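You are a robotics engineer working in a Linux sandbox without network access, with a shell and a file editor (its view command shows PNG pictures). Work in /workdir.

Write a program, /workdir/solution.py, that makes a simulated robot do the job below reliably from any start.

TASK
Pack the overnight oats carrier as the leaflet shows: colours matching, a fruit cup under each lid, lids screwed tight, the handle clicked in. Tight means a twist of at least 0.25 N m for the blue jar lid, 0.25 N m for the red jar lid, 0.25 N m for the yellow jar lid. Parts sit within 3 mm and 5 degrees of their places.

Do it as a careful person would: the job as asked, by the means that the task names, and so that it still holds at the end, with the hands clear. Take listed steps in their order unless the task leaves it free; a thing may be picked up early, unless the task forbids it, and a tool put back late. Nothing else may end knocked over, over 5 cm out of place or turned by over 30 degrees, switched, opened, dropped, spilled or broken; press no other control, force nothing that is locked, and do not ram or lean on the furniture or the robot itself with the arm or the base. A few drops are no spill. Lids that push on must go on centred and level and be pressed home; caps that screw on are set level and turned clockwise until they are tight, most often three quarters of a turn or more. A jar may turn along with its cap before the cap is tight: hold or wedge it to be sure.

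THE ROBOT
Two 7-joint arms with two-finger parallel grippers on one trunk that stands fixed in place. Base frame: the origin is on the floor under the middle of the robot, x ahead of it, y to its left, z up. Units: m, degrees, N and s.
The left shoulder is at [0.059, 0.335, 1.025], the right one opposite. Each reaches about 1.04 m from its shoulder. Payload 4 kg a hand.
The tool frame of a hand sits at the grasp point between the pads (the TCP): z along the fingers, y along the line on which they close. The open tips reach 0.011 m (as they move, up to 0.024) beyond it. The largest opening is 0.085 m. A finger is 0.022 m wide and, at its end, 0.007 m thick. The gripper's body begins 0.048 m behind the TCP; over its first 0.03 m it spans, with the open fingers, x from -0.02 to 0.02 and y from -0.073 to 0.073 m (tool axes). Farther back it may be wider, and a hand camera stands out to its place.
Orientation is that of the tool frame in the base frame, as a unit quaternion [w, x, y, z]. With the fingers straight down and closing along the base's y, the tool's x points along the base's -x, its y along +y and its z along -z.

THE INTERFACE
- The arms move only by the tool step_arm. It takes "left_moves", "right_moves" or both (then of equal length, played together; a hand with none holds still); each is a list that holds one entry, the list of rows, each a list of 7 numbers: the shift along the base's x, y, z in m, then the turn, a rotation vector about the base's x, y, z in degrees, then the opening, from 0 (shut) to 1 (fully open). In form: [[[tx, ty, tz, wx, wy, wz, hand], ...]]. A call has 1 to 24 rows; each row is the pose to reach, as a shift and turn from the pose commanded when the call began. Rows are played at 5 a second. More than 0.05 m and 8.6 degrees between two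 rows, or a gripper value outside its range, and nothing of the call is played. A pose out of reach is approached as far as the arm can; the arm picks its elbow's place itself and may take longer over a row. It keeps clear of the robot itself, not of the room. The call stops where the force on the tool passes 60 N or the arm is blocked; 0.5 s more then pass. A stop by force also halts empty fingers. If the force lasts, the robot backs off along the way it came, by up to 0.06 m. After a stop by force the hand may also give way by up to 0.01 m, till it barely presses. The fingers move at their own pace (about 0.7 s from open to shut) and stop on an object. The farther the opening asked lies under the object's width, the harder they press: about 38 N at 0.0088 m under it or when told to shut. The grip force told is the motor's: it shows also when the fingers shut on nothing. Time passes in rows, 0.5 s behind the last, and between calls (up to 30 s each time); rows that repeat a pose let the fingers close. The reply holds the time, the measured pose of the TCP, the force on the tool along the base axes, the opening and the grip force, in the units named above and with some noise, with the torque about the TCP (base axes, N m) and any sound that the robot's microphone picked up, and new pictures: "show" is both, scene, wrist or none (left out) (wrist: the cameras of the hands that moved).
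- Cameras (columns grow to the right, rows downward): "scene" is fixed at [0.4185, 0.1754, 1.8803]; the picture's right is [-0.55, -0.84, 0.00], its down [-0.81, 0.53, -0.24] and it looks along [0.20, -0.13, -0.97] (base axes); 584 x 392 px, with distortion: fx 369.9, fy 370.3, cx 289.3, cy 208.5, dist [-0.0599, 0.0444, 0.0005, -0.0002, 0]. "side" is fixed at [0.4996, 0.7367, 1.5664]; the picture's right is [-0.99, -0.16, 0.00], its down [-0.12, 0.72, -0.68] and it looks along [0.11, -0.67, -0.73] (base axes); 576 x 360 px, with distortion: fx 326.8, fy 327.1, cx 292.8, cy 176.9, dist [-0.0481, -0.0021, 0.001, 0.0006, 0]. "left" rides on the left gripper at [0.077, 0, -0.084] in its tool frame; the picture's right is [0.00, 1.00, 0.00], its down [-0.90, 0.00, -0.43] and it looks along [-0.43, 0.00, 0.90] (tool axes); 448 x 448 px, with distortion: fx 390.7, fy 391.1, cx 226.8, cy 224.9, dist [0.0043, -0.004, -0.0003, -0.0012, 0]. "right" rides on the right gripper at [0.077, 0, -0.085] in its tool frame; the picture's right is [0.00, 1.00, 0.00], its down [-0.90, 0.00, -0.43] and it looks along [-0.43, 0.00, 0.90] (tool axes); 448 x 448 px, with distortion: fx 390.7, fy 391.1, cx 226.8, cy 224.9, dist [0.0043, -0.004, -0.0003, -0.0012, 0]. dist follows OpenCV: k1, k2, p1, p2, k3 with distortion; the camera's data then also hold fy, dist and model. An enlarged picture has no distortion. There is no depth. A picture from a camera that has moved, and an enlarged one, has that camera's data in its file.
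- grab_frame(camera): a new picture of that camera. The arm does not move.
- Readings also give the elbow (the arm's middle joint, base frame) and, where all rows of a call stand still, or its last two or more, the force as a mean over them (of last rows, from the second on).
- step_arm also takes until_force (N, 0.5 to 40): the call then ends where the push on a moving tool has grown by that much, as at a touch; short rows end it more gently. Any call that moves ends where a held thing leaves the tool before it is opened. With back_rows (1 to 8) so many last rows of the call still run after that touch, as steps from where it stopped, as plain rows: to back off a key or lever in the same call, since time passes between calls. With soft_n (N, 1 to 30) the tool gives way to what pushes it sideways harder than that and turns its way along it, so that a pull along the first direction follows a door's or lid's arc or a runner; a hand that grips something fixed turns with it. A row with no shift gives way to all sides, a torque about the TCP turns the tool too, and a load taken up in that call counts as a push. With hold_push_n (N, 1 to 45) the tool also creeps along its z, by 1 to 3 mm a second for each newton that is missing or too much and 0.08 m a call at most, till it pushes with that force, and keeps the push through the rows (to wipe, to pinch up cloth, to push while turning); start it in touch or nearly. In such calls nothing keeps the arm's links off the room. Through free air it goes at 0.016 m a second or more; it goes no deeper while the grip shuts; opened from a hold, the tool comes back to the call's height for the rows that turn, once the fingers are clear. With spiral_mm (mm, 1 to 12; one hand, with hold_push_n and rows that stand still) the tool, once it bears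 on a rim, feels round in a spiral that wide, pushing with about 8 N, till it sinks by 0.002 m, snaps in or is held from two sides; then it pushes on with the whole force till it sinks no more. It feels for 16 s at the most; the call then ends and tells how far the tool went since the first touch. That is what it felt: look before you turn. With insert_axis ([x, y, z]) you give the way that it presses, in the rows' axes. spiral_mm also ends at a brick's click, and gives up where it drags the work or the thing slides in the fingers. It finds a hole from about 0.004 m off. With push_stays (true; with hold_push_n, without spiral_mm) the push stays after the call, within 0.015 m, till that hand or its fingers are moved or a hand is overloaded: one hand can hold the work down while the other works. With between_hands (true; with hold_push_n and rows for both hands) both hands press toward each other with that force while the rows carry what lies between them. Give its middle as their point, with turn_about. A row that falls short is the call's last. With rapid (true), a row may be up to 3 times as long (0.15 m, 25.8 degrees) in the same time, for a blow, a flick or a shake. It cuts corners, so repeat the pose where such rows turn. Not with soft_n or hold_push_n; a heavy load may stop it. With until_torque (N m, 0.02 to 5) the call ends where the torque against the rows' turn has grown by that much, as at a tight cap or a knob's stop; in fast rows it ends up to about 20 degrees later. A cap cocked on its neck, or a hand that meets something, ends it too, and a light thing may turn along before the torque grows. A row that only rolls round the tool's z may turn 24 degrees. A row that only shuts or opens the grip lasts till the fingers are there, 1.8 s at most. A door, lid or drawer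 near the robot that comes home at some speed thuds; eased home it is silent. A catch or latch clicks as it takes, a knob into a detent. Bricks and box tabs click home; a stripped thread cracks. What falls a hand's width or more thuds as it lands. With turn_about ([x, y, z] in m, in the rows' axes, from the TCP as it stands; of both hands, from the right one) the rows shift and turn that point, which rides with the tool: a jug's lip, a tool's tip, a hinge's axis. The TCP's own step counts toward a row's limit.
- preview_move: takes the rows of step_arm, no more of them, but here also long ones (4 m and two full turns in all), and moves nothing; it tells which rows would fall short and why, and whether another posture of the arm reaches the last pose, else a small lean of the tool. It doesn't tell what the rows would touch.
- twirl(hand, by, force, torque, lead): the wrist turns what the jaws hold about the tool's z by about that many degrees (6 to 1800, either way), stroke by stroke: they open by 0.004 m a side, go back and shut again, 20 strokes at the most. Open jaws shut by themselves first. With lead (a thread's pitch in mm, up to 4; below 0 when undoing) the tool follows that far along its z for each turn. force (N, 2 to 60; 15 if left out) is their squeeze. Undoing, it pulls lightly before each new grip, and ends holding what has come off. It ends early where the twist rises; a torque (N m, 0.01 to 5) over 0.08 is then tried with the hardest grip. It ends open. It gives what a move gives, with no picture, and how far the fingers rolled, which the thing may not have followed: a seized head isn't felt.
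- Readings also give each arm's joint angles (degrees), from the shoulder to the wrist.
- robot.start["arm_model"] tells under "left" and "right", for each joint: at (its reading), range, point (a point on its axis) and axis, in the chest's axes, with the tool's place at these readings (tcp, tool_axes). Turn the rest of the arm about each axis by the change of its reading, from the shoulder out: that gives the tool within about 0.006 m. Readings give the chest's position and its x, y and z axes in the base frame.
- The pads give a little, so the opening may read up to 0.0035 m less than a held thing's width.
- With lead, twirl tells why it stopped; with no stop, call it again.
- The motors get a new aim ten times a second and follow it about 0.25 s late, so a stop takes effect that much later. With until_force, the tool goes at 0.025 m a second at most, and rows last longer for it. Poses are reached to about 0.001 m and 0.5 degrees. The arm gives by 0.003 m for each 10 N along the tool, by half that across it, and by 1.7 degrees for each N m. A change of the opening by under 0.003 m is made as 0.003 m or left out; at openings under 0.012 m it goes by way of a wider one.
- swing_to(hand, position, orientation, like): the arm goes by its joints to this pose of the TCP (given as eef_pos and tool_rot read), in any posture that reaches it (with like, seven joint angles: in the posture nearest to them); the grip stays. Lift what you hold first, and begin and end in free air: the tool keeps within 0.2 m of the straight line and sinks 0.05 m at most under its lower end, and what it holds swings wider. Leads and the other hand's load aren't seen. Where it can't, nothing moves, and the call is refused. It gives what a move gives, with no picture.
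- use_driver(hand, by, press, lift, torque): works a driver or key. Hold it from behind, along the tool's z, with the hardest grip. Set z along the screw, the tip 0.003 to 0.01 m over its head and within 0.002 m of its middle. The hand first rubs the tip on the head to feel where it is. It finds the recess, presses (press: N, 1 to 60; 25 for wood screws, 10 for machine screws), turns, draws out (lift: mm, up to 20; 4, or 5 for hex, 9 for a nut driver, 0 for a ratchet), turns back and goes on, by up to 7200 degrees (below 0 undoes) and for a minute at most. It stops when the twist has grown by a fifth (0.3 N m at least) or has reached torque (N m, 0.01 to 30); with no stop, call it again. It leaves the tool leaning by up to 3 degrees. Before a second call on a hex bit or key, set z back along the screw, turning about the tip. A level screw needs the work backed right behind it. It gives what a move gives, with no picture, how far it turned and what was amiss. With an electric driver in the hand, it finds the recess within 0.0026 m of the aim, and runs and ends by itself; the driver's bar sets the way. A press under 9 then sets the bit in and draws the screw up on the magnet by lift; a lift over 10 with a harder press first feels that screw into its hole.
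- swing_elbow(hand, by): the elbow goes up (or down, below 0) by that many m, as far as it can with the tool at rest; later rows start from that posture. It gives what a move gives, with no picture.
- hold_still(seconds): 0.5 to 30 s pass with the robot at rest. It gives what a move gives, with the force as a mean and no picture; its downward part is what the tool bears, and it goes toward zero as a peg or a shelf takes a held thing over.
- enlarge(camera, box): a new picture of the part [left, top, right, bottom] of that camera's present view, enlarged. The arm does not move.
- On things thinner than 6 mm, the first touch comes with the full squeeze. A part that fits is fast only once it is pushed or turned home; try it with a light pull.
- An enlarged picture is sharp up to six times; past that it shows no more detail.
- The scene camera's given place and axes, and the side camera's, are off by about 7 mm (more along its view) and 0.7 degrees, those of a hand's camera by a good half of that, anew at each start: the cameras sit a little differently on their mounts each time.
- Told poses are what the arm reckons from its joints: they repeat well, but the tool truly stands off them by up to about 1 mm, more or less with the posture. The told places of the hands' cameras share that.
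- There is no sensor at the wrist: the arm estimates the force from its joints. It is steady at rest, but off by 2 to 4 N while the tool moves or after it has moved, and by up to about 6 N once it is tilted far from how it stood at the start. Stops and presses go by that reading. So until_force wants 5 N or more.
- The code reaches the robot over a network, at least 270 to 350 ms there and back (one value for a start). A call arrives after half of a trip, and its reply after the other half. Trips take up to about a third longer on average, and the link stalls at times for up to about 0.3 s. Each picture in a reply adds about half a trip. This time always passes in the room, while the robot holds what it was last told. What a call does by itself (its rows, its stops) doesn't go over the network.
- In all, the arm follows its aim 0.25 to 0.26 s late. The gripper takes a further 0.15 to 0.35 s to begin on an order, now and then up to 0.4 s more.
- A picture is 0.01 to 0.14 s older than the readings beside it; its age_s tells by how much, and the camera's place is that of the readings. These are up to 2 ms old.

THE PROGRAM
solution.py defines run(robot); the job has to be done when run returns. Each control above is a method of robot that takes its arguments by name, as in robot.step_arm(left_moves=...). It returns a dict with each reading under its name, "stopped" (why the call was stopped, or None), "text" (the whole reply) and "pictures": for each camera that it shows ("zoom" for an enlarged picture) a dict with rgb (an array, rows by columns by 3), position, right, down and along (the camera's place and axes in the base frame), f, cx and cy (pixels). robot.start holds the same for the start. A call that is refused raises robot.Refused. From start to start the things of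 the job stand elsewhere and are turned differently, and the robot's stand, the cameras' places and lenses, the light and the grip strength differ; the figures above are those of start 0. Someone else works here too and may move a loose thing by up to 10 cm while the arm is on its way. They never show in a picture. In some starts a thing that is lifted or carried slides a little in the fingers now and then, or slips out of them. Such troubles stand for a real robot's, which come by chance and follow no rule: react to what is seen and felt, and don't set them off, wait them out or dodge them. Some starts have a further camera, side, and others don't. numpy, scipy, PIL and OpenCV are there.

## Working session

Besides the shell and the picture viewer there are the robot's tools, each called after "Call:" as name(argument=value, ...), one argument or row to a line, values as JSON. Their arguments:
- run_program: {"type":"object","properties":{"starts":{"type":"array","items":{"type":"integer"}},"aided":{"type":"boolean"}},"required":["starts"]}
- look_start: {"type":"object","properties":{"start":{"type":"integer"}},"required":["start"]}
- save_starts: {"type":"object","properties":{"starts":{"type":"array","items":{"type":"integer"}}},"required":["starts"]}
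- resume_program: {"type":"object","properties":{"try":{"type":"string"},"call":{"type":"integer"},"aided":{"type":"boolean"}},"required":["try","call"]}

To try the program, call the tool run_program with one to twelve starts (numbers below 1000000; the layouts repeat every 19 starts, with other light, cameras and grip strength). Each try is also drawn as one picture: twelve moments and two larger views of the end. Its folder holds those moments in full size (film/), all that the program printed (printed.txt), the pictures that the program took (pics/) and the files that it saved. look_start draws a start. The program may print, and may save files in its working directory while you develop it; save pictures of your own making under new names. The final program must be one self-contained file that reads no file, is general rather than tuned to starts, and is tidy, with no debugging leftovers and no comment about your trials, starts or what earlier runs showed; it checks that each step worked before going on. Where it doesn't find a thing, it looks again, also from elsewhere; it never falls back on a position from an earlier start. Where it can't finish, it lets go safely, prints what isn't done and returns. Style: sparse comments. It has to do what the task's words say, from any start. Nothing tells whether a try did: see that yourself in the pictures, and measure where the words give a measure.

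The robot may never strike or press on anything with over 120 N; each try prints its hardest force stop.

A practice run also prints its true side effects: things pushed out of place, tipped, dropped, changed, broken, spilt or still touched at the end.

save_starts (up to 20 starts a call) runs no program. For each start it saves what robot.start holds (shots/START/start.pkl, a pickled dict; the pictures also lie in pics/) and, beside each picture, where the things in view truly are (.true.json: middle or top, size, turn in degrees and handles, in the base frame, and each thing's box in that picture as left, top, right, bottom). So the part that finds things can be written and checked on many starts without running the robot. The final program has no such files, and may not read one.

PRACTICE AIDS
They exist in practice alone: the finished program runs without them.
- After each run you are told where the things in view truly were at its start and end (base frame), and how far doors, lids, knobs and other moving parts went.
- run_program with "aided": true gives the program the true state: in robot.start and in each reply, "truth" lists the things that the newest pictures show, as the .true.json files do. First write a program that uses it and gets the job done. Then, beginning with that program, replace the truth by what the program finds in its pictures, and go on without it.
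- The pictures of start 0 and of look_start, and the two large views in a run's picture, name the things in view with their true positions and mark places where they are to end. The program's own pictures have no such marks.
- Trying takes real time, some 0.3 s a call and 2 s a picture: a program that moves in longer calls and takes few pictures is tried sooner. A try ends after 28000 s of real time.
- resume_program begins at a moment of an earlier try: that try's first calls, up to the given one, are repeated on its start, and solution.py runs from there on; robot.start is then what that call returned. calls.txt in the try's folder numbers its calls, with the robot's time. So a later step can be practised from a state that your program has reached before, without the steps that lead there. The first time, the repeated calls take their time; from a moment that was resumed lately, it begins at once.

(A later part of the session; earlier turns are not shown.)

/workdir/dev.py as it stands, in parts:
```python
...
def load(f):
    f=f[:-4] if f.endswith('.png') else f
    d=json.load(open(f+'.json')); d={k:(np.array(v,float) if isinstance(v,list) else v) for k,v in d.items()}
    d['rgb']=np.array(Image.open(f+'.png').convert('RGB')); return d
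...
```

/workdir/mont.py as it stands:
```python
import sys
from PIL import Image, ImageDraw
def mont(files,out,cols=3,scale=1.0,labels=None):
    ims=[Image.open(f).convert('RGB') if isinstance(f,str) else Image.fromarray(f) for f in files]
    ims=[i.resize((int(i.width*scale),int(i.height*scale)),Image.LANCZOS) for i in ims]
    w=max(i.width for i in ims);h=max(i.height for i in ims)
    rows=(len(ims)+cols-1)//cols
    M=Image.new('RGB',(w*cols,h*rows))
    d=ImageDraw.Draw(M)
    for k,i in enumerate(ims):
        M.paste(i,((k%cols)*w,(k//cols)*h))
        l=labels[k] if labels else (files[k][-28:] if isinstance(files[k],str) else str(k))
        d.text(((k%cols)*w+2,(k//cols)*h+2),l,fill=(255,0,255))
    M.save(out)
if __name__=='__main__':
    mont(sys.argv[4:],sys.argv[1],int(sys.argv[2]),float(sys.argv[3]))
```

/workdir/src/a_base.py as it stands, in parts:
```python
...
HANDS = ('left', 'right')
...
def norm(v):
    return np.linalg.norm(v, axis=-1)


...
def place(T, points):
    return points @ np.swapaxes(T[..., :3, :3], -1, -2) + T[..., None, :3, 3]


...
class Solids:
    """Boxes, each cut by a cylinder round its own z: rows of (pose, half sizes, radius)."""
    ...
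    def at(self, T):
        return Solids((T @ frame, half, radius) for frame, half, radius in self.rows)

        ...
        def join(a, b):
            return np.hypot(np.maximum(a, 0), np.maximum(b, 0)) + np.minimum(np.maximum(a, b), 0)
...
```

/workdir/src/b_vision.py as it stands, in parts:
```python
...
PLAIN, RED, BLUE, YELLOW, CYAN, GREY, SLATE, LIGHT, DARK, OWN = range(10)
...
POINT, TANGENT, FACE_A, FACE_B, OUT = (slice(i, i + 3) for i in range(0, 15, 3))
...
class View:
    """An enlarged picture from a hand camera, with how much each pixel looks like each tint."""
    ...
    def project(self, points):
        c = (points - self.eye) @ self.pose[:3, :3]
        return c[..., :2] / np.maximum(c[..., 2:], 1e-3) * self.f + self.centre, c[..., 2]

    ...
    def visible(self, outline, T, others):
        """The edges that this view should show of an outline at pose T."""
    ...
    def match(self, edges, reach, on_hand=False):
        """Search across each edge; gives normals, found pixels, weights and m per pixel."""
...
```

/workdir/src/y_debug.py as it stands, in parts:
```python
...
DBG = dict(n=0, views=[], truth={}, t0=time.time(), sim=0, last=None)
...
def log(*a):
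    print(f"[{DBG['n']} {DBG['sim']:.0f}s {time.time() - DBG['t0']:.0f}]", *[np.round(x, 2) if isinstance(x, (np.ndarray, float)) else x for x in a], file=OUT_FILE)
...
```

```bash
cd /workdir && cat src/e_find.py src/f_cell.py
```

```text
# ---------------------------------------------------------------- calibration and search

LEVEL = (30, 30, 30, 0.3, 0.3, 30)
COMPASS = (rot(Z, np.arange(0, 360, 30)) @ X)[:, :2]


def spot_carrier(carrier, view):
    """The best fit of the carrier to three patches in a row: blue, red and yellow."""
    centres = [[patch.mean(0) for patch in view.patches(tint, Solids([]))] for tint in COLOURS.values()]
    fits = []
    for trio in itertools.product(*centres):
        blue, red, yellow = (view.on_level(pixel, view.eye[2] - 1) - view.eye for pixel in trio)
        drop = 2 * PITCH * MM / norm(blue - yellow)
        if norm((blue + yellow) / 2 - red) < 0.12 * norm(blue - yellow) and 0.15 < drop < 0.7:
            R = rot(Z, heading(blue - yellow) - 90)
            guess = pose(R, view.eye + drop * (blue + yellow) / 2 - R @ np.multiply((POCKET_X, 0, 20), MM))
            fits.append(fit_outline(carrier, guess, [view], Solids([]), np.r_[0.02, COARSE], LEVEL))
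    return max((fit for fit in fits if fit.share > 0.5), key=lambda fit: fit.evidence, default=None)


def calibrate(arm, carrier, views):
    """Correct the camera's mount so that views of the carrier and of the finger pads agree."""
    for reaches in (np.r_[0.016, COARSE], NEAR, FINE):
        sightings = []
        for view in views:
            pads = fit_outline(pad_outline(view.gap), view.tool, [view], Solids([]), reaches, (8, 8, 8, 0.5, 0.5, 0.5))
            seen = fit_outline(carrier, carrier.pose, [view], Solids([]), reaches, (20, 20, 20, 1, 1, 2))
            for fit, fixed, play in ((pads, view.tool, 0.25), (seen, None, 0.4)):
                if fit.share > 0.5:
                    noise = inv(fit.information) + np.diag(np.r_[[play * MM] * 3, np.radians([0.06] * 3)] ** 2)
                    sightings.append((view, fit.pose, fixed, np.linalg.cholesky(inv(noise)).T))

        def unpack(x):
            return arm.mount @ nudged(np.eye(4), x[:6] * MM), nudged(carrier.pose, np.r_[x[6:9], 0, 0, x[9]] * MM)

        def residuals(x):
            mount, T = unpack(x)
            return np.concatenate([x / 30] + [
                weight @ twist_to(seen, view.pose @ inv(view.told @ mount) @ (T if fixed is None else fixed))
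                for view, seen, fixed, weight in sightings])
        arm.mount, carrier.pose = unpack(least_squares(residuals, np.zeros(10), loss='soft_l1').x)
        for view in views:
            view.recalibrate()
    return sum(fixed is None for _, _, fixed, _ in sightings) >= 3


def guesses(part, view, known, bench):
    """Resting poses of the part that would explain a patch, each with how far its outline is off."""
    explained = sum((thing.solids for thing in known if part.tint in thing.edges[:, TINT]), Solids([]))
    stances = [pose(rot(Z, yaw)) @ rest for rest, period in part.kind.rests for yaw in range(0, period, 15)]
    tinted = Outline(part.standing.edges[part.standing.edges[:, TINT] == part.tint], part.opaque)
    for patch in view.patches(part.tint, explained):
        middle = (patch.min(0) + patch.max(0)) / 2
        extents = ((patch - middle) @ COMPASS.T).max(0)
        for stance in stances:
            centre = stance[:3, :3] @ part.kind.centre
            height = centre[2] - place(stance, part.kind.hull)[:, 2].min()
            spot = view.on_level(middle, bench.top + height)
            if not bench.holds(spot):
                continue
            T = shifted(stance, view.on_level(middle, bench.level(spot) + height) - centre)
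            pixels, depth = view.project(view.visible(tinted, T, Solids([]))[:, POINT])
            if len(pixels) > 8:
                drawn = (pixels.min(0) + pixels.max(0)) / 2
                misfit = np.abs(((pixels - drawn) @ COMPASS.T).max(0) - extents).mean() * depth.mean() / view.f
                level = place(T, part.kind.centre[None])[0, 2]
                yield misfit, shifted(T, view.on_level(middle, level) - view.on_level(drawn, level))


def search(part, views, known, bench, tries=12):
    """The best fit of a part to the views, or None."""
    others = sum((thing.opaque.at(thing.pose) for thing in known), Solids([]))
    taken = sum((thing.solids for thing in known), Solids([]))
    ranked = sorted((guess for view in views for guess in guesses(part, view, known, bench)), key=lambda guess: guess[0])
    fits, tried = [], []
    for misfit, T in ranked:
        if len(tried) == tries or misfit > 8 * MM or (len(tried) > 2 and any(fit.share > 0.7 for fit in fits)):
            break
        if any(shift < 0.008 and turn < 20 for shift, turn in (apart(T, U) for U in tried)):
            continue
        tried.append(T)
        T = fit_outline(part.standing, T, views, others, COARSE[:3], (15, 15, 8, 12, 12, 15)).pose
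        fit = fit_outline(part.standing, T, views, others, NEAR)
        if part.kind.twin is not None and fit.share > 0.3:
            twin = fit_outline(part.standing, fit.pose @ part.kind.twin, views, others, NEAR)
            fit = max(fit, twin, key=lambda f: f.evidence)
        lowest = place(fit.pose, part.kind.hull)[:, 2].min()
        free = taken.clearance(moved_balls(fit.pose, np.r_[part.kind.centre, 0][None])) > 0
        if fit.share > 0.45 and fit.witnesses >= 2 and free and -0.008 < lowest - bench.table < 0.13:
            fits.append(fit)
    return max(fits, key=lambda fit: fit.evidence, default=None)


class Bench:
    """The board under the carrier, the table, the leaflet behind and the counter beside."""

    def __init__(self, carrier_pose):
        self.pose = carrier_pose @ pose(p=39 * MM * X)
        self.top, self.table = self.pose[2, 3], self.pose[2, 3] - 15 * MM
        self.furniture = Solids([block((120, 430, 20), (0, 0, -20)), block((500, 800, 20), (200, 0, -35)),
                                 block((60, 300, 200), (285, 0, 150), R=rot(Y, 20)),
                                 block((500, 300, 200), (-460, 890, -20))]).scaled(MM).at(self.pose)
        self.unseen = Solids([block((200, 560, 35), (-10, 0, 35)), block((20, 140, 75), (100, 0, 75)),
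                              block((20, 90, 55), (15, -250, 55))]).scaled(MM).at(self.pose)

    @property
    def solids(self):
        return self.furniture + self.unseen

    def local(self, point):
        return place(inv(self.pose), point[None])[0] / MM

    def spot(self, x, y, z=0.0):
        return place(self.pose, np.multiply([(x, y, z)], MM))[0]

    def holds(self, point):
        x, y, _ = self.local(point)
        return -240 < x < 230 and abs(y) < 600

    def level(self, point):
        x, y, _ = self.local(point)
        return self.top if abs(x) < 120 and abs(y) < 430 else self.table


# ---------------------------------------------------------------- moving and looking

class Trouble(Exception):
    """A step did not go as expected."""


class Cell:
    """Both arms and all that is known of the things before them."""

    def __init__(self, robot):
        self.arms = [Arm(robot, hand) for hand in HANDS]
        self.carrier, self.parts = Part('carrier', carrier_kind()), kit()
        self.bench = None

    def other(self, arm):
        return self.arms[arm is self.arms[0]]

    def nearer(self, point):
        return sorted(self.arms, key=lambda arm: norm(arm.shoulder - point))

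    def known(self, *without):
        return [thing for thing in [self.carrier, *self.parts] if thing.pose is not None and thing not in without]

    def obstacles(self, *without):
        return sum((thing.solids for thing in self.known(*without)), self.bench.solids if self.bench else Solids([]))

    def screens(self, *without):
        return sum((thing.opaque.at(thing.pose) for thing in self.known(*without)), Solids([]))

    def route(self, arm, start, target, gap, load=None, hold=None):
        """A free path between two tool poses, or None."""
        balls = gripper_balls(gap)
        if load:
            balls = np.vstack([balls, moved_balls(hold, load.kind.balls)])
        obstacles = self.obstacles(load) + self.other(arm).solids
        ends = obstacles.clearance(moved_balls(np.array([start, target]), balls))
        limit = max(1.1, arm.strain(np.array([start, target])).max() + 0.05)
        for rise, pivot, turn in itertools.product((0, 0.03, 0.06, 0.1, 0.15, 0.2), (0, 0.15, WRIST_TO_TCP), (0, 360, -360)):
            height = min(start[2, 3], target[2, 3]) + rise
            A, B = (shifted(T, Z * max(height - T[2, 3], rise / 4)) for T in (start, target))
            A2, B2 = (shifted(T, unit(arm.shoulder - T[:3, 3]) * [1, 1, 0] * 0.085 * max(arm.strain(T) - 0.95, 0))
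                      for T in (A, B))
            legs = blend(start, A2, step=0.01), blend(A2, B2, turn, pivot), blend(B2, target, step=0.01)
            if max(arm.strain(leg).max() for leg in legs) < limit and all(
                    obstacles.clearance(moved_balls(leg, balls)).min() > min(end - MM, 0.018)
                    for leg, end in zip(legs, (ends[0], 1, ends[1]))):
                return np.concatenate(legs)
        return None

    def travel(self, arm, target):
        gap = arm.gap if arm.load else max(arm.gap, arm.opening * MAX_GAP)
        path = self.route(arm, arm.aim, target, gap, arm.load, arm.hold)
        if path is None:
            first = self.route(arm, arm.aim, arm.rest, gap, arm.load, arm.hold)
            second = self.route(arm, arm.rest, target, gap, arm.load, arm.hold)
            if first is None or second is None:
                raise Trouble('no free way')
            path = np.concatenate([first, second])
        stopped = arm.follow(path, 0.03 if arm.load else 0.04)
        if stopped:
            raise Trouble(f'the {arm.name} arm was stopped: {stopped}')

    def park(self, arm):
        if apart(arm.aim, arm.rest)[0] > 0.02:
            self.travel(arm, arm.rest)
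        if arm.read('joint angles')[5] < 0:
            arm.swing_home()

    def look(self, arm, target, tilt, azimuth, distance, unlike=()):
        """A view of target from about the given direction, or None if there is no such place."""
        turns, rolls = (grid.ravel() for grid in np.meshgrid(np.arange(-180, 180, 20), np.arange(-180, 180, 15)))
        directions = rot(Z, azimuth + turns) @ rot(Y, -tilt) @ -Z
        poses = aim_camera(target, directions, distance, rolls)
        strain = arm.strain(poses)
        cost = np.abs(turns) * tilt / 1500 + strain ** 2 + norm(rotvec(poses[:, :3, :3] @ arm.aim[:3, :3].T)) / 200
        for view in unlike:
            cost += 5 * (angle(directions, target - view.eye) < 0.8 * tilt)
        order = [i for i in np.argsort(cost) if strain[i] < 0.95]
        obstacles, balls = self.obstacles() + self.other(arm).solids, gripper_balls(MAX_GAP)
        free = (poses[i] for i in order if obstacles.clearance(moved_balls(poses[i], balls)) > 0.022)
        for T in itertools.islice(free, 4):
            if self.route(arm, arm.aim, T, MAX_GAP) is not None:
                arm.set_gap(MAX_GAP)
                self.travel(arm, T)
                return arm.snap()
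        return None

    def set_up(self):
        """Find the carrier and calibrate both cameras on it."""
        for arm in self.arms:
            arm.swing_home()
        for arm, ahead, aside in itertools.product(self.arms, (0.6, 0.5, 0.7), (0.1, -0.1, 0.3)):
            self.park(self.other(arm))
            view = self.look(arm, np.array([ahead, aside * arm.side, arm.shoulder[2] - 0.25]), 10, 0, 0.42)
            fit = view and spot_carrier(self.carrier, view)
            if fit:
                break
        else:
            raise Trouble('the carrier was not found')
        self.carrier.pose = turned_onto(fit.pose, fit.pose[:3, 2], Z)
        self.bench = Bench(self.carrier.pose)
        views = []
        for arm in (arm, self.other(arm)):
            self.park(self.other(arm))
            mine = []
            for tilt, azimuth in ((0, 0), (25, -80), (30, 0), (25, 80), (15, 150), (35, -40), (35, 40)):
                view = self.look(arm, self.carrier.middle, tilt, azimuth, 0.33, mine)
                mine += [view] if view else []
                if len(mine) >= 4 and calibrate(arm, self.carrier, mine):
                    break
            else:
                raise Trouble(f'the {arm.name} camera could not be calibrated')
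            self.bench = Bench(self.carrier.pose)
            log('mount', arm.name, arm.mount[:3, 3] / MM, rotvec(arm.mount[:3, :3]), self.carrier.pose[:3, 3] / MM)  #DBG
            views += mine + self.sweep(arm, 0)
        return views

    def sweep(self, arm, variant):
        """Views of the arm's half of the table."""
        self.park(self.other(arm))
        views = []
        for x, y, tilt, azimuth in ((120, 40, 15, 0), (70, 250, 35, 50), (50, 420, 35, 0), (-110, 440, 35, 90),
                                    (-110, 240, 35, -90), (-20, 340, 20, -120)):
            target = self.bench.spot(x - 25 * variant, (y + 30 * variant) * arm.side, 20 + 60 * (y < 100))
            views.append(self.look(arm, target, tilt, (azimuth + 70 * variant) * arm.side, 0.38 - 0.03 * variant))
        return [view for view in views if view]

    def locate(self, parts, views):
        """Search the views for the parts, the largest patches of colour first."""
        for part in parts:
            part.pose = None
        for part in sorted(parts, key=lambda part: part.kind.rank):
            fit = search(part, views, self.known(), self.bench)
            part.pose = fit and fit.pose
            report('locate', part, fit)  #DBG
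```

```bash
cd /workdir && cat src/y_debug.py src/z_run.py build.py off.py
```

```text
import sys, time, pickle
np.set_printoptions(suppress=True, linewidth=220, precision=2)
DBG = dict(n=0, views=[], truth={}, t0=time.time(), sim=0, last=None)
OUT_FILE = open('out.txt', 'w', buffering=1)
def log(*a):
    print(f"[{DBG['n']} {DBG['sim']:.0f}s {time.time() - DBG['t0']:.0f}]", *[np.round(x, 2) if isinstance(x, (np.ndarray, float)) else x for x in a], file=OUT_FILE)
def trace(arm, control, options, reply):
    DBG['n'] += 1; DBG['sim'] = reply.get('time', DBG['sim']); DBG['last'] = reply
    for t in reply.get('truth') or []:
        k = t['name'] + (('L' if t['centre'][1] > DBG['truth'].get('carry handle', t)['centre'][1] else 'R') if 'ice' in t['name'] else '')
        DBG['truth'][k] = t
    if control == 'enlarge': DBG['pic'] = reply['pictures']['zoom']
    extra = [l for l in reply.get('text', '').split('\n') if not l.startswith(('left_', 'right_', 'time', 'chest', 'left joints', 'right joints', 'truth'))]
    if control not in ('enlarge', 'swing_to') and (reply.get('stopped') or extra or set(options) - {'left_moves', 'right_moves'}):
        log('   ', control, arm.name, {k: v for k, v in options.items() if 'moves' not in k}, 'F', arm.read('ft_force'), 'T', arm.read('ft_torque'), 'gap', arm.gap / MM, reply.get('stopped'), ' | '.join(extra)[:400])
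def keep(view, arm):
    view.index = len(DBG['views'])
    DBG['views'].append(dict(tag='', hand=arm.name, pic=DBG['pic'], tool=view.tool, gap=view.gap, mount=arm.mount, call=DBG['n'], fits=[], truth=DBG['last'].get('truth')))
def report(what, part, fit, view=None):
    if not fit: return log(what, part.name, 'NOT FOUND')
    if view is not None: DBG['views'][view.index]['fits'].append((what, part.name, fit.pose))
    h = part.kind.hull; c = place(fit.pose, ((h.min(0) + h.max(0)) / 2)[None])[0]
    w = part.name.split(); key = {'jar': 'oats', 'pack': 'ice'}.get(w[-1], w[-1]); pre = {'blue': 'blue', 'red': 'rasp', 'yellow': 'banana'}[w[0]] if key == 'cup' else '' if key in ('ice', 'handle', 'carrier') else w[0]
    L = [t for t in DBG['truth'].values() if key in t['name'] and t['name'].startswith(pre)]
    t = min(L, key=lambda t: norm(t['centre'] - c)) if L else None
    log(what, part.name, f'v{view.index}' if view is not None else '', f'share {fit.share:.2f} n {fit.found:.0f} w {fit.witnesses}', (c / MM).round(1), 'tilt', angle(fit.pose[:3, 2], Z).round(1), 'yaw', heading(fit.pose[:3, 0]).round(1), *(('err', ((c - t['centre']) / MM).round(1), t['tilt']) if t else ()))
def dump(robot):
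    pickle.dump(dict(log=DBG['views'], truth=robot.start.get('truth')), open('log.pkl', 'wb'))


def run(robot):
    trace(None, 'swing_to', {}, robot.start); DBG['n'] = 0
    try:
        cell = Cell(robot)
        views = cell.set_up()
        cell.locate(cell.parts, views)
    finally:
        dump(robot)
import glob,sys
final='final' in sys.argv
out=''
for f in sorted(glob.glob('src/*.py')):
    if final and 'debug' in f: continue
    out+=''.join(l for l in open(f) if not(final and '#DBG' in l))
open('solution.py','w').write(out.rstrip()+'\n'); compile(out,'solution.py','exec'); print(len(out.splitlines()),'lines')
import pickle,sys,glob,time,json
exec(''.join(l for f in sorted(glob.glob('src/[a-e]*.py')) for l in open(f) if '#DBG' not in l))
from mont import mont
np.set_printoptions(suppress=True,linewidth=200)
class FA:
    def __init__(s): s.mount=np.eye(4)
def views_of(run,arms=None):
    D=pickle.load(open(f'runs/{run}/log.pkl','rb')); arms=arms or {h:FA() for h in HANDS}; V=[]
    for l in D['log']:
        a=arms[l['hand']]; a.pose=l['tool']; a.gap=l['gap']; v=View(l['pic'],a); v.tag=l['tag']; v.hand=l['hand']; V.append(v)
    return V,arms,D['truth']
def draw(v,items,others=Solids([]),k=2,mask=False):
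    im=cv2.resize(v.rgb.astype(np.uint8),None,fx=k,fy=k,interpolation=cv2.INTER_CUBIC)
    if mask: cv2.drawContours(im,[c*k for c in cv2.findContours(1-v.clear,cv2.RETR_LIST,cv2.CHAIN_APPROX_NONE)[0]],-1,(0,255,255),1)
    for sh,T in items:
        e=v.visible(sh,T,sum((o.opaque.at(U) for o,U in items if o is not sh),others))
        if len(e):
            n,f,w,s=v.match(e,.0015,sh.on_hand); p=v.project(e[:,POINT])[0]
            for a,b,c in zip(p,f,w): cv2.circle(im,tuple(((a+.5)*k).astype(int)),1,(0,255,0) if c>0 and norm(a-b)*s<.0006+.9*s else (255,0,255),-1)
    return im
def truth_of(p,tr):
    key={'jar':'oats','pack':'ice'}.get(p.name.split()[-1],p.name.split()[-1]); c=p.name.split()[0]
    c={'blue':'blue','red':'rasp','yellow':'banana'}[c] if key=='cup' else '' if key in('ice','handle') else c
    L=[t for t in tr if key in t['name'] and t['name'].startswith(c)]
    return min(L,key=lambda t:norm(t['centre']-p.middle)) if L and p.pose is not None else None
def box_centre(p):
    h=p.kind.hull; return place(p.pose,((h.min(0)+h.max(0))/2)[None])[0]
```

```bash
cd /workdir && python3 build.py && ls runs | tail -20 && cat mont.py fake.py
```

```text
1063 lines
001_start0
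004_start0
005_start0
006_start0
006_start10
006_start15
007_start0
007_start10
007_start15
007_start2
008_start0
008_start10
008_start15
009_start0
010_start10
import sys
from PIL import Image, ImageDraw
def mont(files,out,cols=3,scale=1.0,labels=None):
    ims=[Image.open(f).convert('RGB') if isinstance(f,str) else Image.fromarray(f) for f in files]
    ims=[i.resize((int(i.width*scale),int(i.height*scale)),Image.LANCZOS) for i in ims]
    w=max(i.width for i in ims);h=max(i.height for i in ims)
    rows=(len(ims)+cols-1)//cols
    M=Image.new('RGB',(w*cols,h*rows))
    d=ImageDraw.Draw(M)
    for k,i in enumerate(ims):
        M.paste(i,((k%cols)*w,(k//cols)*h))
        l=labels[k] if labels else (files[k][-28:] if isinstance(files[k],str) else str(k))
        d.text(((k%cols)*w+2,(k//cols)*h+2),l,fill=(255,0,255))
    M.save(out)
if __name__=='__main__':
    mont(sys.argv[4:],sys.argv[1],int(sys.argv[2]),float(sys.argv[3]))
"dry run of the planning without pictures"
import pickle,numpy as np,time
exec(open('solution.py').read())
class R:
    start=pickle.load(open('shots/0/start.pkl','rb'))
c=Cell(R); a,b=c.arms
for y0 in(-.05,.1):
  for x in c.arms:
    x.reading=dict(x.reading); x.aim=x.rest; x.reading[x.name+'_eef_pos']=x.rest[:3,3]; x.reading[x.name+'_tool_rot']=[0,1,0,0]
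    def follow(p,s,x=x): x.aim=p[-1]; print(x.name,len(p),p[-1][:3,3],np.array(x.posture(p[-1])))
    x.follow=follow; x.snap=lambda:None
  c.carrier.pose=pose(p=(.661,y0,.754)); c.bench=Bench(c.carrier.pose); t=time.time()
  for x in c.arms: c.sweep(x,0); x.aim=x.rest
  print(time.time()-t)
```

View /workdir/start0/pics/000_scene.png

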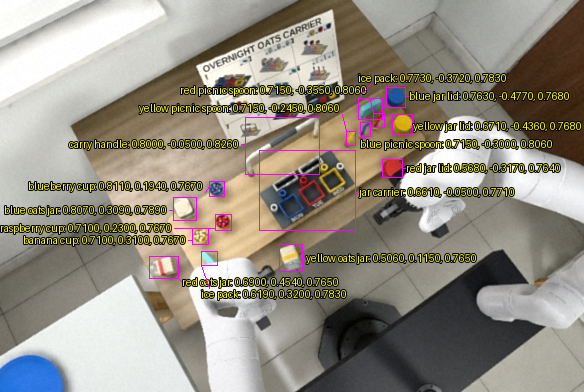

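Call:
run_program(
  starts=[0,6,10,15],
  aided=true,
)

```text
start 0: the program ran to its end; ended at 92 s after 45 calls; force stops 0; side effects: none; picture: runs/011_start0/film.png
truly, at the start (base frame, m): blue oats jar middle [0.807, 0.309, 0.789], turned 173.0 degrees; blueberry cup middle [0.811, 0.194, 0.767], turned -117.0 degrees; blue picnic spoon middle [0.715, -0.3, 0.806], turned -90.0 degrees; red oats jar middle [0.69, 0.454, 0.765], turned -105.0 degrees; raspberry cup middle [0.71, 0.23, 0.767], turned -90.0 degrees; red picnic spoon middle [0.715, -0.355, 0.806], turned -90.0 degrees; yellow oats jar middle [0.506, 0.115, 0.765], turned -170.0 degrees; banana cup middle [0.71, 0.31, 0.767], turned -90.0 degrees; yellow picnic spoon middle [0.715, -0.245, 0.806], turned -90.0 degrees; ice pack middle [0.773, -0.372, 0.783], turned -93.0 degrees; ice pack middle [0.619, 0.32, 0.783], turned 10.0 degrees; blue jar lid middle [0.763, -0.477, 0.768], turned -92.0 degrees; red jar lid middle [0.568, -0.317, 0.764], turned 73.0 degrees; yellow jar lid middle [0.671, -0.436, 0.768], turned 120.0 degrees; carry handle middle [0.8, -0.05, 0.826], turned -90.0 degrees; jar carrier middle [0.661, -0.05, 0.771], turned -90.0 degrees
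truly, at the end (base frame, m): blue oats jar middle [0.807, 0.309, 0.789], turned 173.0 degrees; blueberry cup middle [0.811, 0.194, 0.767], turned -117.0 degrees; blue picnic spoon middle [0.715, -0.3, 0.806], turned -90.0 degrees; red oats jar middle [0.69, 0.454, 0.765], turned -105.0 degrees; raspberry cup middle [0.71, 0.23, 0.767], turned -90.0 degrees; red picnic spoon middle [0.715, -0.355, 0.806], turned -90.0 degrees; yellow oats jar middle [0.506, 0.115, 0.765], turned -170.0 degrees; banana cup middle [0.71, 0.31, 0.767], turned -90.0 degrees; yellow picnic spoon middle [0.715, -0.245, 0.806], turned -90.0 degrees; ice pack middle [0.773, -0.372, 0.783], turned -93.0 degrees; ice pack middle [0.619, 0.32, 0.783], turned 10.0 degrees; blue jar lid middle [0.763, -0.477, 0.768], turned -92.0 degrees; red jar lid middle [0.568, -0.317, 0.764], turned 73.0 degrees; yellow jar lid middle [0.671, -0.436, 0.768], turned 120.0 degrees; carry handle middle [0.8, -0.05, 0.826], turned -90.0 degrees

start 6: the program ran to its end; ended at 87 s after 45 calls; force stops 0; side effects: none; picture: runs/011_start6/film.png
truly, at the start (base frame, m): blue oats jar middle [0.778, 0.201, 0.789], turned -170.0 degrees; blueberry cup middle [0.818, 0.293, 0.767], turned -99.0 degrees; blue picnic spoon middle [0.715, -0.25, 0.806], turned -90.0 degrees; red oats jar middle [0.612, 0.4, 0.789], turned -117.0 degrees; raspberry cup middle [0.72, 0.291, 0.767], turned -2.0 degrees; red picnic spoon middle [0.715, -0.305, 0.806], turned -90.0 degrees; yellow oats jar middle [0.675, 0.208, 0.789], turned -122.0 degrees; banana cup middle [0.709, 0.388, 0.767], turned 147.0 degrees; yellow picnic spoon middle [0.715, -0.195, 0.806], turned -90.0 degrees; ice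 pack middle [0.684, -0.423, 0.783], turned 6.0 degrees; ice pack middle [0.599, 0.285, 0.783], turned 105.0 degrees; blue jar lid middle [0.582, -0.285, 0.768], turned 150.0 degrees; red jar lid middle [0.625, -0.2, 0.768], turned -90.0 degrees; yellow jar lid middle [0.81, -0.199, 0.768], turned -24.0 degrees; carry handle middle [0.8, 0.0, 0.826], turned -90.0 degrees; jar carrier middle [0.661, 0.0, 0.771], turned -90.0 degrees
truly, at the end (base frame, m): blue oats jar middle [0.778, 0.201, 0.789], turned -170.0 degrees; blueberry cup middle [0.818, 0.293, 0.767], turned -99.0 degrees; blue picnic spoon middle [0.715, -0.25, 0.806], turned -90.0 degrees; red oats jar middle [0.612, 0.4, 0.789], turned -117.0 degrees; raspberry cup middle [0.72, 0.291, 0.767], turned -2.0 degrees; red picnic spoon middle [0.715, -0.305, 0.806], turned -90.0 degrees; yellow oats jar middle [0.675, 0.208, 0.789], turned -122.0 degrees; banana cup middle [0.709, 0.388, 0.767], turned 147.0 degrees; yellow picnic spoon middle [0.715, -0.195, 0.806], turned -90.0 degrees; ice pack middle [0.684, -0.423, 0.783], turned 6.0 degrees; ice pack middle [0.599, 0.285, 0.783], turned 105.0 degrees; blue jar lid middle [0.582, -0.285, 0.768], turned 150.0 degrees; red jar lid middle [0.625, -0.2, 0.768], turned -90.0 degrees; yellow jar lid middle [0.81, -0.199, 0.768], turned -24.0 degrees; carry handle middle [0.8, 0.0, 0.826], turned -90.0 degrees

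start 10: the program ran to its end; ended at 86 s after 45 calls; force stops 0; side effects: none; picture: runs/011_start10/film.png
truly, at the start (base frame, m): blue oats jar middle [0.585, 0.591, 0.765], turned 93.0 degrees; blueberry cup middle [0.626, 0.289, 0.767], turned 146.0 degrees; blue picnic spoon middle [0.715, -0.15, 0.806], turned -90.0 degrees; red oats jar middle [0.702, 0.548, 0.784], turned -45.0 degrees; raspberry cup middle [0.71, 0.38, 0.767], turned -90.0 degrees; red picnic spoon middle [0.715, -0.205, 0.806], turned -90.0 degrees; yellow oats jar middle [0.516, 0.401, 0.765], turned -99.0 degrees; banana cup middle [0.71, 0.46, 0.767], turned -90.0 degrees; yellow picnic spoon middle [0.715, -0.095, 0.806], turned -90.0 degrees; ice pack middle [0.585, -0.101, 0.783], turned 170.0 degrees; ice pack middle [0.65, 0.376, 0.783], turned 81.0 degrees; blue jar lid middle [0.606, -0.343, 0.764], turned 166.0 degrees; red jar lid middle [0.787, -0.244, 0.768], turned 91.0 degrees; yellow jar lid middle [0.772, -0.149, 0.768], turned -13.0 degrees; carry handle middle [0.8, 0.1, 0.826], turned -90.0 degrees; jar carrier middle [0.661, 0.1, 0.771], turned -90.0 degrees
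truly, at the end (base frame, m): blue oats jar middle [0.585, 0.591, 0.765], turned 93.0 degrees; blueberry cup middle [0.626, 0.289, 0.767], turned 146.0 degrees; blue picnic spoon middle [0.715, -0.15, 0.806], turned -90.0 degrees; red oats jar middle [0.702, 0.548, 0.784], turned -45.0 degrees; raspberry cup middle [0.71, 0.38, 0.767], turned -90.0 degrees; red picnic spoon middle [0.715, -0.205, 0.806], turned -90.0 degrees; yellow oats jar middle [0.516, 0.401, 0.765], turned -99.0 degrees; banana cup middle [0.71, 0.46, 0.767], turned -90.0 degrees; yellow picnic spoon middle [0.715, -0.095, 0.806], turned -90.0 degrees; ice pack middle [0.585, -0.101, 0.783], turned 170.0 degrees; ice pack middle [0.65, 0.376, 0.783], turned 81.0 degrees; blue jar lid middle [0.606, -0.343, 0.764], turned 166.0 degrees; red jar lid middle [0.787, -0.244, 0.768], turned 91.0 degrees; yellow jar lid middle [0.772, -0.149, 0.768], turned -13.0 degrees; carry handle middle [0.8, 0.1, 0.826], turned -90.0 degrees

start 15: the program ran to its end; ended at 89 s after 45 calls; force stops 0; side effects: none; picture: runs/011_start15/film.png
truly, at the start (base frame, m): blue oats jar middle [0.625, 0.34, 0.789], turned -90.0 degrees; blueberry cup middle [0.835, 0.286, 0.76], turned 152.0 degrees; blue picnic spoon middle [0.715, -0.2, 0.806], turned -90.0 degrees; red oats jar middle [0.545, 0.528, 0.765], turned 70.0 degrees; raspberry cup middle [0.71, 0.33, 0.767], turned -90.0 degrees; red picnic spoon middle [0.715, -0.255, 0.806], turned -90.0 degrees; yellow oats jar middle [0.599, 0.251, 0.789], turned 43.0 degrees; banana cup middle [0.707, 0.446, 0.767], turned -174.0 degrees; yellow picnic spoon middle [0.715, -0.145, 0.806], turned -90.0 degrees; ice pack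 middle [0.774, -0.326, 0.783], turned 59.0 degrees; ice pack middle [0.809, 0.414, 0.783], turned -93.0 degrees; blue jar lid middle [0.812, -0.199, 0.768], turned 48.0 degrees; red jar lid middle [0.614, -0.361, 0.768], turned -56.0 degrees; yellow jar lid middle [0.602, -0.24, 0.768], turned 76.0 degrees; carry handle middle [0.8, 0.05, 0.826], turned -90.0 degrees; jar carrier middle [0.661, 0.05, 0.771], turned -90.0 degrees
truly, at the end (base frame, m): blue oats jar middle [0.625, 0.34, 0.789], turned -90.0 degrees; blueberry cup middle [0.835, 0.286, 0.76], turned 152.0 degrees; blue picnic spoon middle [0.715, -0.2, 0.806], turned -90.0 degrees; red oats jar middle [0.545, 0.528, 0.765], turned 70.0 degrees; raspberry cup middle [0.71, 0.33, 0.767], turned -90.0 degrees; red picnic spoon middle [0.715, -0.255, 0.806], turned -90.0 degrees; yellow oats jar middle [0.599, 0.251, 0.789], turned 43.0 degrees; banana cup middle [0.707, 0.446, 0.767], turned -174.0 degrees; yellow picnic spoon middle [0.715, -0.145, 0.806], turned -90.0 degrees; ice pack middle [0.774, -0.326, 0.783], turned 59.0 degrees; ice pack middle [0.809, 0.414, 0.783], turned -93.0 degrees; blue jar lid middle [0.812, -0.199, 0.768], turned 48.0 degrees; red jar lid middle [0.614, -0.361, 0.768], turned -56.0 degrees; yellow jar lid middle [0.602, -0.24, 0.768], turned 76.0 degrees; carry handle middle [0.8, 0.05, 0.826], turned -90.0 degrees
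```

```bash
cd /workdir && for s in 0 6 10 15; do echo == $s; cat runs/011_start$s/out.txt; done
```

```text
== 0
[12 32s 35] mount left [ 0.36  3.2  -8.79] [-0.01  0.49 -0.15] [662.   -49.72 753.68]
[33 71s 79] mount right [ 5.54 -3.07 -0.99] [-0.44 -0.14  0.19] [660.47 -49.55 754.26]
[45 91s 102] locate blue lid  share 0.97 n 282 w 4 [ 762.6 -477.4  768.9] tilt 0.5 yaw -8.4 err [-0.4 -0.4  0.9] 0
[45 91s 102] locate red lid  share 0.95 n 385 w 8 [ 566.8 -316.8  764.5] tilt 22.1 yaw 16.8 err [-1.2  0.2  0.5] 23
[45 91s 103] locate yellow lid  share 0.87 n 293 w 5 [ 670.3 -436.2  769.4] tilt 1.9 yaw -8.7 err [-0.7 -0.2  1.4] 0
[45 91s 104] locate left ice pack  share 0.91 n 348 w 6 [ 772.5 -371.8  783.2] tilt 0.2 yaw 87.5 err [-0.5  0.2  0.2] 0
[45 91s 104] locate right ice pack  share 0.88 n 325 w 6 [619.1 320.4 782.1] tilt 0.6 yaw 10.0 err [ 0.1  0.4 -0.9] 0
[45 91s 107] locate blue cup  share 0.66 n 318 w 10 [811.4 194.9 766.5] tilt 4.5 yaw 13.8 err [ 0.4  0.9 -0.5] 0
[45 91s 108] locate red cup  share 0.71 n 212 w 7 [710.7 230.4 766.2] tilt 4.9 yaw -8.5 err [ 0.7  0.4 -0.8] 0
[45 91s 112] locate yellow cup  share 0.66 n 182 w 5 [710.5 310.4 765.1] tilt 1.9 yaw 17.9 err [ 0.5  0.4 -1.9] 0
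[45 91s 115] locate blue jar NOT FOUND
[45 91s 117] locate red jar  share 0.74 n 132 w 4 [689.9 454.9 765.6] tilt 89.9 yaw -16.8 err [-0.1  0.9  0.6] 89
[45 91s 121] locate yellow jar  share 0.81 n 270 w 6 [505.6 114.7 765.1] tilt 90.1 yaw -105.1 err [-0.4 -0.3  0.1] 90
[45 91s 122] locate blue spoon  share 0.79 n 180 w 4 [ 714.4 -299.5  805.1] tilt 0.6 yaw 0.1 err [-0.6  0.5 -0.9] 0
[45 91s 124] locate red spoon  share 0.84 n 240 w 5 [ 714.3 -354.6  806. ] tilt 0.8 yaw -0.4 err [-0.7  0.4  0. ] 0
[45 91s 126] locate yellow spoon  share 0.72 n 194 w 5 [ 714.3 -244.1  805.5] tilt 0.6 yaw -0.0 err [-0.7  0.9 -0.5] 0
[45 91s 133] locate handle  share 0.56 n 576 w 10 [799.6 -49.1 827.5] tilt 0.3 yaw -0.2 err [-0.4  0.9  1.5] 0
== 6
[12 32s 35] mount left [-2.75 -1.83 -5.41] [ 0.13 -0.36  0.65] [661.37   0.17 754.02]
[33 69s 82] mount right [ 0.62  1.22 -1.87] [ 0.17  0.34 -0.37] [661.56  -0.04 754.16]
[45 86s 106] locate blue lid  share 0.91 n 381 w 8 [ 582.8 -285.1  769. ] tilt 0.5 yaw -3.5 err [ 0.8 -0.1  1. ] 0
[45 86s 108] locate red lid  share 0.97 n 519 w 11 [ 625.7 -200.2  769.3] tilt 0.5 yaw -0.4 err [ 0.7 -0.2  1.3] 0
[45 86s 110] locate yellow lid  share 0.90 n 492 w 11 [ 810.9 -198.8  769.7] tilt 1.4 yaw 14.5 err [0.9 0.2 1.7] 0
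[45 86s 112] locate left ice pack  share 0.91 n 428 w 7 [599.1 285.4 783. ] tilt 0.4 yaw 104.8 err [0.1 0.4 0. ] 0
[45 86s 113] locate right ice pack  share 0.97 n 348 w 4 [ 685.  -423.1  783.2] tilt 0.7 yaw 6.0 err [ 1.  -0.1  0.2] 0
[45 86s 117] locate blue cup  share 0.55 n 171 w 4 [822.4 291.9 766.9] tilt 54.1 yaw -31.2 err [ 4.4 -1.1 -0.1] 0
[45 86s 119] locate red cup  share 0.79 n 284 w 7 [719.8 291.2 766.9] tilt 2.6 yaw -34.4 err [-0.2  0.2 -0.1] 0
[45 86s 120] locate yellow cup  share 0.71 n 173 w 5 [709.3 388.6 766.7] tilt 8.1 yaw 2.1 err [ 0.3  0.6 -0.3] 0
[45 86s 121] locate blue jar  share 0.77 n 340 w 7 [778.1 200.8 789.4] tilt 0.7 yaw 9.9 err [ 0.1 -0.2  0.4] 0
[45 86s 123] locate red jar NOT FOUND
[45 86s 124] locate yellow jar  share 0.87 n 397 w 10 [675.1 207.8 789.3] tilt 0.6 yaw 58.3 err [ 0.1 -0.2  0.3] 0
[45 86s 124] locate blue spoon  share 0.78 n 180 w 4 [ 716.1 -249.6  805.1] tilt 0.3 yaw -0.3 err [ 1.1  0.4 -0.9] 0
[45 86s 125] locate red spoon  share 0.80 n 230 w 5 [ 716.  -304.9  805.1] tilt 0.1 yaw 1.3 err [ 1.   0.1 -0.9] 0
[45 86s 127] locate yellow spoon  share 0.81 n 221 w 7 [ 715.9 -194.8  805.9] tilt 0.7 yaw -0.6 err [ 0.9  0.2 -0.1] 0
[45 86s 134] locate handle  share 0.72 n 758 w 14 [800.3   0.4 826.8] tilt 0.3 yaw 0.1 err [0.3 0.4 0.8] 0
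== 10
[12 35s 34] mount left [-0.33  0.27  0.47] [-0.17 -0.27 -0.02] [660.82 100.25 753.67]
[33 68s 73] mount right [0.42 0.84 8.4 ] [-0.03  0.36 -0.2 ] [660.73 100.51 754.13]
[45 85s 95] locate blue lid  share 0.93 n 310 w 6 [ 604.8 -342.5  764.6] tilt 23.8 yaw 5.3 err [-1.2  0.5  0.6] 23
[45 85s 96] locate red lid  share 0.89 n 301 w 6 [ 786.4 -243.8  768.8] tilt 1.0 yaw -6.9 err [-0.6  0.2  0.8] 0
[45 85s 97] locate yellow lid  share 0.81 n 476 w 10 [ 771.7 -149.   769. ] tilt 1.2 yaw -10.5 err [-0.3  0.   1. ] 0
[45 85s 97] locate left ice pack  share 0.93 n 446 w 8 [649.7 375.8 782.8] tilt 0.6 yaw 80.6 err [-0.3 -0.2 -0.2] 0
[45 85s 98] locate right ice pack  share 0.98 n 374 w 7 [ 584.4 -100.4  784. ] tilt 0.1 yaw 169.8 err [-0.6  0.6  1. ] 0
[45 85s 99] locate blue cup  share 0.78 n 367 w 9 [625.7 289.1 767.3] tilt 1.4 yaw -29.9 err [-0.3  0.1  0.3] 0
[45 85s 100] locate red cup  share 0.79 n 242 w 7 [709.6 380.  767.7] tilt 7.3 yaw 8.0 err [-0.4 -0.   0.7] 0
[45 85s 100] locate yellow cup  share 0.83 n 233 w 5 [710.  460.3 765.7] tilt 8.1 yaw 13.0 err [-0.   0.3 -1.3] 0
[45 85s 102] locate blue jar NOT FOUND
[45 85s 102] locate red jar  share 0.90 n 227 w 4 [701.9 548.2 783.8] tilt 26.7 yaw 38.9 err [-0.1  0.2 -0.2] 27
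[45 85s 105] locate yellow jar NOT FOUND
[45 85s 105] locate blue spoon  share 0.78 n 187 w 6 [ 714.8 -149.6  804.9] tilt 0.6 yaw -1.1 err [-0.2  0.4 -1.1] 0
[45 85s 106] locate red spoon  share 0.81 n 238 w 5 [ 714.9 -204.9  805.3] tilt 0.5 yaw -1.2 err [-0.1  0.1 -0.7] 0
[45 85s 108] locate yellow spoon  share 0.73 n 259 w 9 [714.7 -95.  804. ] tilt 0.2 yaw 2.7 err [-0.3 -0.  -2. ] 0
[45 85s 120] locate handle  share 0.64 n 605 w 11 [799.7 100.3 827.1] tilt 0.3 yaw 0.0 err [-0.3  0.3  1.1] 0
== 15
[12 33s 35] mount left [-1.99 -2.73 -8.38] [-0.42 -0.07  0.27] [661.05  50.3  753.67]
[33 70s 81] mount right [ 2.57 -0.79 -4.44] [-0.32 -0.56 -0.08] [660.45  50.17 753.98]
[45 89s 108] locate blue lid  share 0.98 n 378 w 6 [ 811.1 -199.   769.1] tilt 1.2 yaw 11.5 err [-0.9 -0.   1.1] 0
[45 89s 109] locate red lid  share 0.97 n 303 w 5 [ 613.  -360.6  769. ] tilt 1.1 yaw -9.3 err [-1.   0.4  1. ] 0
[45 89s 111] locate yellow lid  share 0.93 n 409 w 7 [ 601.3 -239.8  769.3] tilt 1.1 yaw 5.8 err [-0.7  0.2  1.3] 0
[45 89s 113] locate left ice pack  share 0.93 n 325 w 5 [ 773.2 -326.2  782.9] tilt 0.3 yaw 59.4 err [-0.8 -0.2 -0.1] 0
[45 89s 114] locate right ice pack  share 0.90 n 265 w 4 [808.5 414.7 784. ] tilt 0.5 yaw 87.5 err [-0.5  0.7  1. ] 0
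[45 89s 119] locate blue cup  share 0.53 n 276 w 8 [837.  289.1 760.4] tilt 50.8 yaw 66.0 err [2.  3.1 0.4] 32
[45 89s 120] locate red cup  share 0.80 n 272 w 8 [709.6 330.4 767.1] tilt 1.0 yaw -50.6 err [-0.4  0.4  0.1] 0
[45 89s 122] locate yellow cup  share 0.73 n 189 w 5 [707.7 446.4 765.5] tilt 10.5 yaw 2.4 err [ 0.7  0.4 -1.5] 0
[45 89s 125] locate blue jar NOT FOUND
[45 89s 126] locate red jar  share 0.84 n 144 w 4 [545.3 529.2 766.4] tilt 89.4 yaw -91.8 err [0.3 1.2 1.4] 89
[45 89s 128] locate yellow jar  share 0.88 n 332 w 7 [598.8 251.1 789.1] tilt 0.6 yaw 42.7 err [-0.2  0.1  0.1] 0
[45 89s 129] locate blue spoon  share 0.80 n 201 w 5 [ 714.4 -200.   805.4] tilt 0.5 yaw -0.4 err [-0.6 -0.  -0.6] 0
[45 89s 130] locate red spoon  share 0.83 n 244 w 5 [ 714.2 -254.9  805.4] tilt 0.7 yaw -0.5 err [-0.8  0.1 -0.6] 0
[45 89s 132] locate yellow spoon  share 0.78 n 235 w 7 [ 714.3 -144.8  805.2] tilt 0.4 yaw -0.1 err [-0.7  0.2 -0.8] 0
[45 89s 136] locate handle  share 0.71 n 698 w 12 [799.4  50.1 828.1] tilt 0.3 yaw -0.1 err [-0.6  0.1  2.1] 0
```

```bash
cd /workdir && cat > off.py <<'EOF'
import pickle,sys,glob,time,json
exec(''.join(l for f in sorted(glob.glob('src/[a-e]*.py')) for l in open(f) if '#DBG' not in l))
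from mont import mont
np.set_printoptions(suppress=True,linewidth=200,precision=2)
class FA:
    def __init__(s): s.mount=np.eye(4)
def views_of(run,pick=None):
    D=pickle.load(open(f'runs/{run}/log.pkl','rb')); arms={h:FA() for h in HANDS}; V=[]
    for l in D['log']: arms[l['hand']].mount=l['mount']
    for i,l in enumerate(D['log']):
        if pick is not None and i not in pick: V.append(None); continue
        pic=dict(l['pic'])
        if isinstance(pic['rgb'],bytes): pic['rgb']=cv2.imdecode(np.frombuffer(pic['rgb'],np.uint8),1)
        a=arms[l['hand']]; a.pose=l['tool']; a.gap=l['gap']; v=View(pic,a); v.log=l; v.hand=l['hand']; v.index=i; V.append(v)
    return V,arms,D['truth']
def draw(v,items,others=Solids([]),k=2,mask=False):
    im=cv2.resize(v.rgb.astype(np.uint8),None,fx=k,fy=k,interpolation=cv2.INTER_CUBIC)
    if mask: cv2.drawContours(im,[c*k for c in cv2.findContours(1-v.clear,cv2.RETR_LIST,cv2.CHAIN_APPROX_NONE)[0]],-1,(0,255,255),1)
    for sh,T in items:
        e=v.visible(sh,T,sum((o.opaque.at(U) for o,U in items if o is not sh),others))
        if len(e):
            n,f,w,s=v.match(e,.0015,sh.on_hand); p=v.project(e[:,POINT])[0]
            for a,b,c in zip(p,f,w): cv2.circle(im,tuple(((a+.5)*k).astype(int)),1,(0,255,0) if c>0 and norm(a-b)*s<.0006+.9*s else (255,0,255),-1)
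    return im
def crop(v,c,r=.06,im=None,size=220,k=1):
    px,d=v.project(np.array([c],float)); px=px[0]; h=v.f*r/d[0]
    if d[0]<.03 or not(0<px[0]<v.size[0] and 0<px[1]<v.size[1]): return None
    im=v.rgb.astype(np.uint8) if im is None else im
    s=size/(2*h*k); M=np.array([[s,0,size/2-s*px[0]*k],[0,s,size/2-s*px[1]*k]])
    return cv2.warpAffine(im,M,(size,size),flags=cv2.INTER_CUBIC if s>1 else cv2.INTER_AREA)
def truth_of(p,tr):
    key={'jar':'oats','pack':'ice'}.get(p.name.split()[-1],p.name.split()[-1]); c=p.name.split()[0]
    c={'blue':'blue','red':'rasp','yellow':'banana'}[c] if key=='cup' else '' if key in('ice','handle') else c
    L=[t for t in tr if key in t['name'] and t['name'].startswith(c)]
    return min(L,key=lambda t:norm(t['centre']-p.middle) if p.pose is not None else 0) if L else None
def box_centre(p):
    h=p.kind.hull; return place(p.pose,((h.min(0)+h.max(0))/2)[None])[0]
EOF
cat > t11.py <<'EOF'
from off import *
ims=[];lab=[]
for run,name,t in (('011_start0','blue oats',BLUE),('011_start6','red oats',RED),('011_start10','blue oats',BLUE),('011_start10','yellow oats',YELLOW),('011_start15','blue oats',BLUE)):
    V,arms,tr=views_of(run); c=[x for x in tr if x['name'].startswith(name)][0]['centre']
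    n=0
    for v in V:
        im=crop(v,c,.055,size=160)
        if im is not None and n<5:
            n+=1; ims+= [im,crop(v,c,.055,np.repeat((v.tints[t]*255*v.clear).astype(np.uint8)[...,None],3,2),size=160)]; lab+=[f'{run[4:]} v{v.index}','']
    while n<5: n+=1; ims+=[np.zeros((160,160,3),np.uint8)]*2; lab+=['','']
    print(V[0].size,V[0].f)
mont(ims,'v/a.png',10,1,lab)
EOF
python3 t11.py
```

```text
[448 448] 390.9
[448 448] 390.9
[448 448] 390.9
[448 448] 390.9
[448 448] 390.9
```

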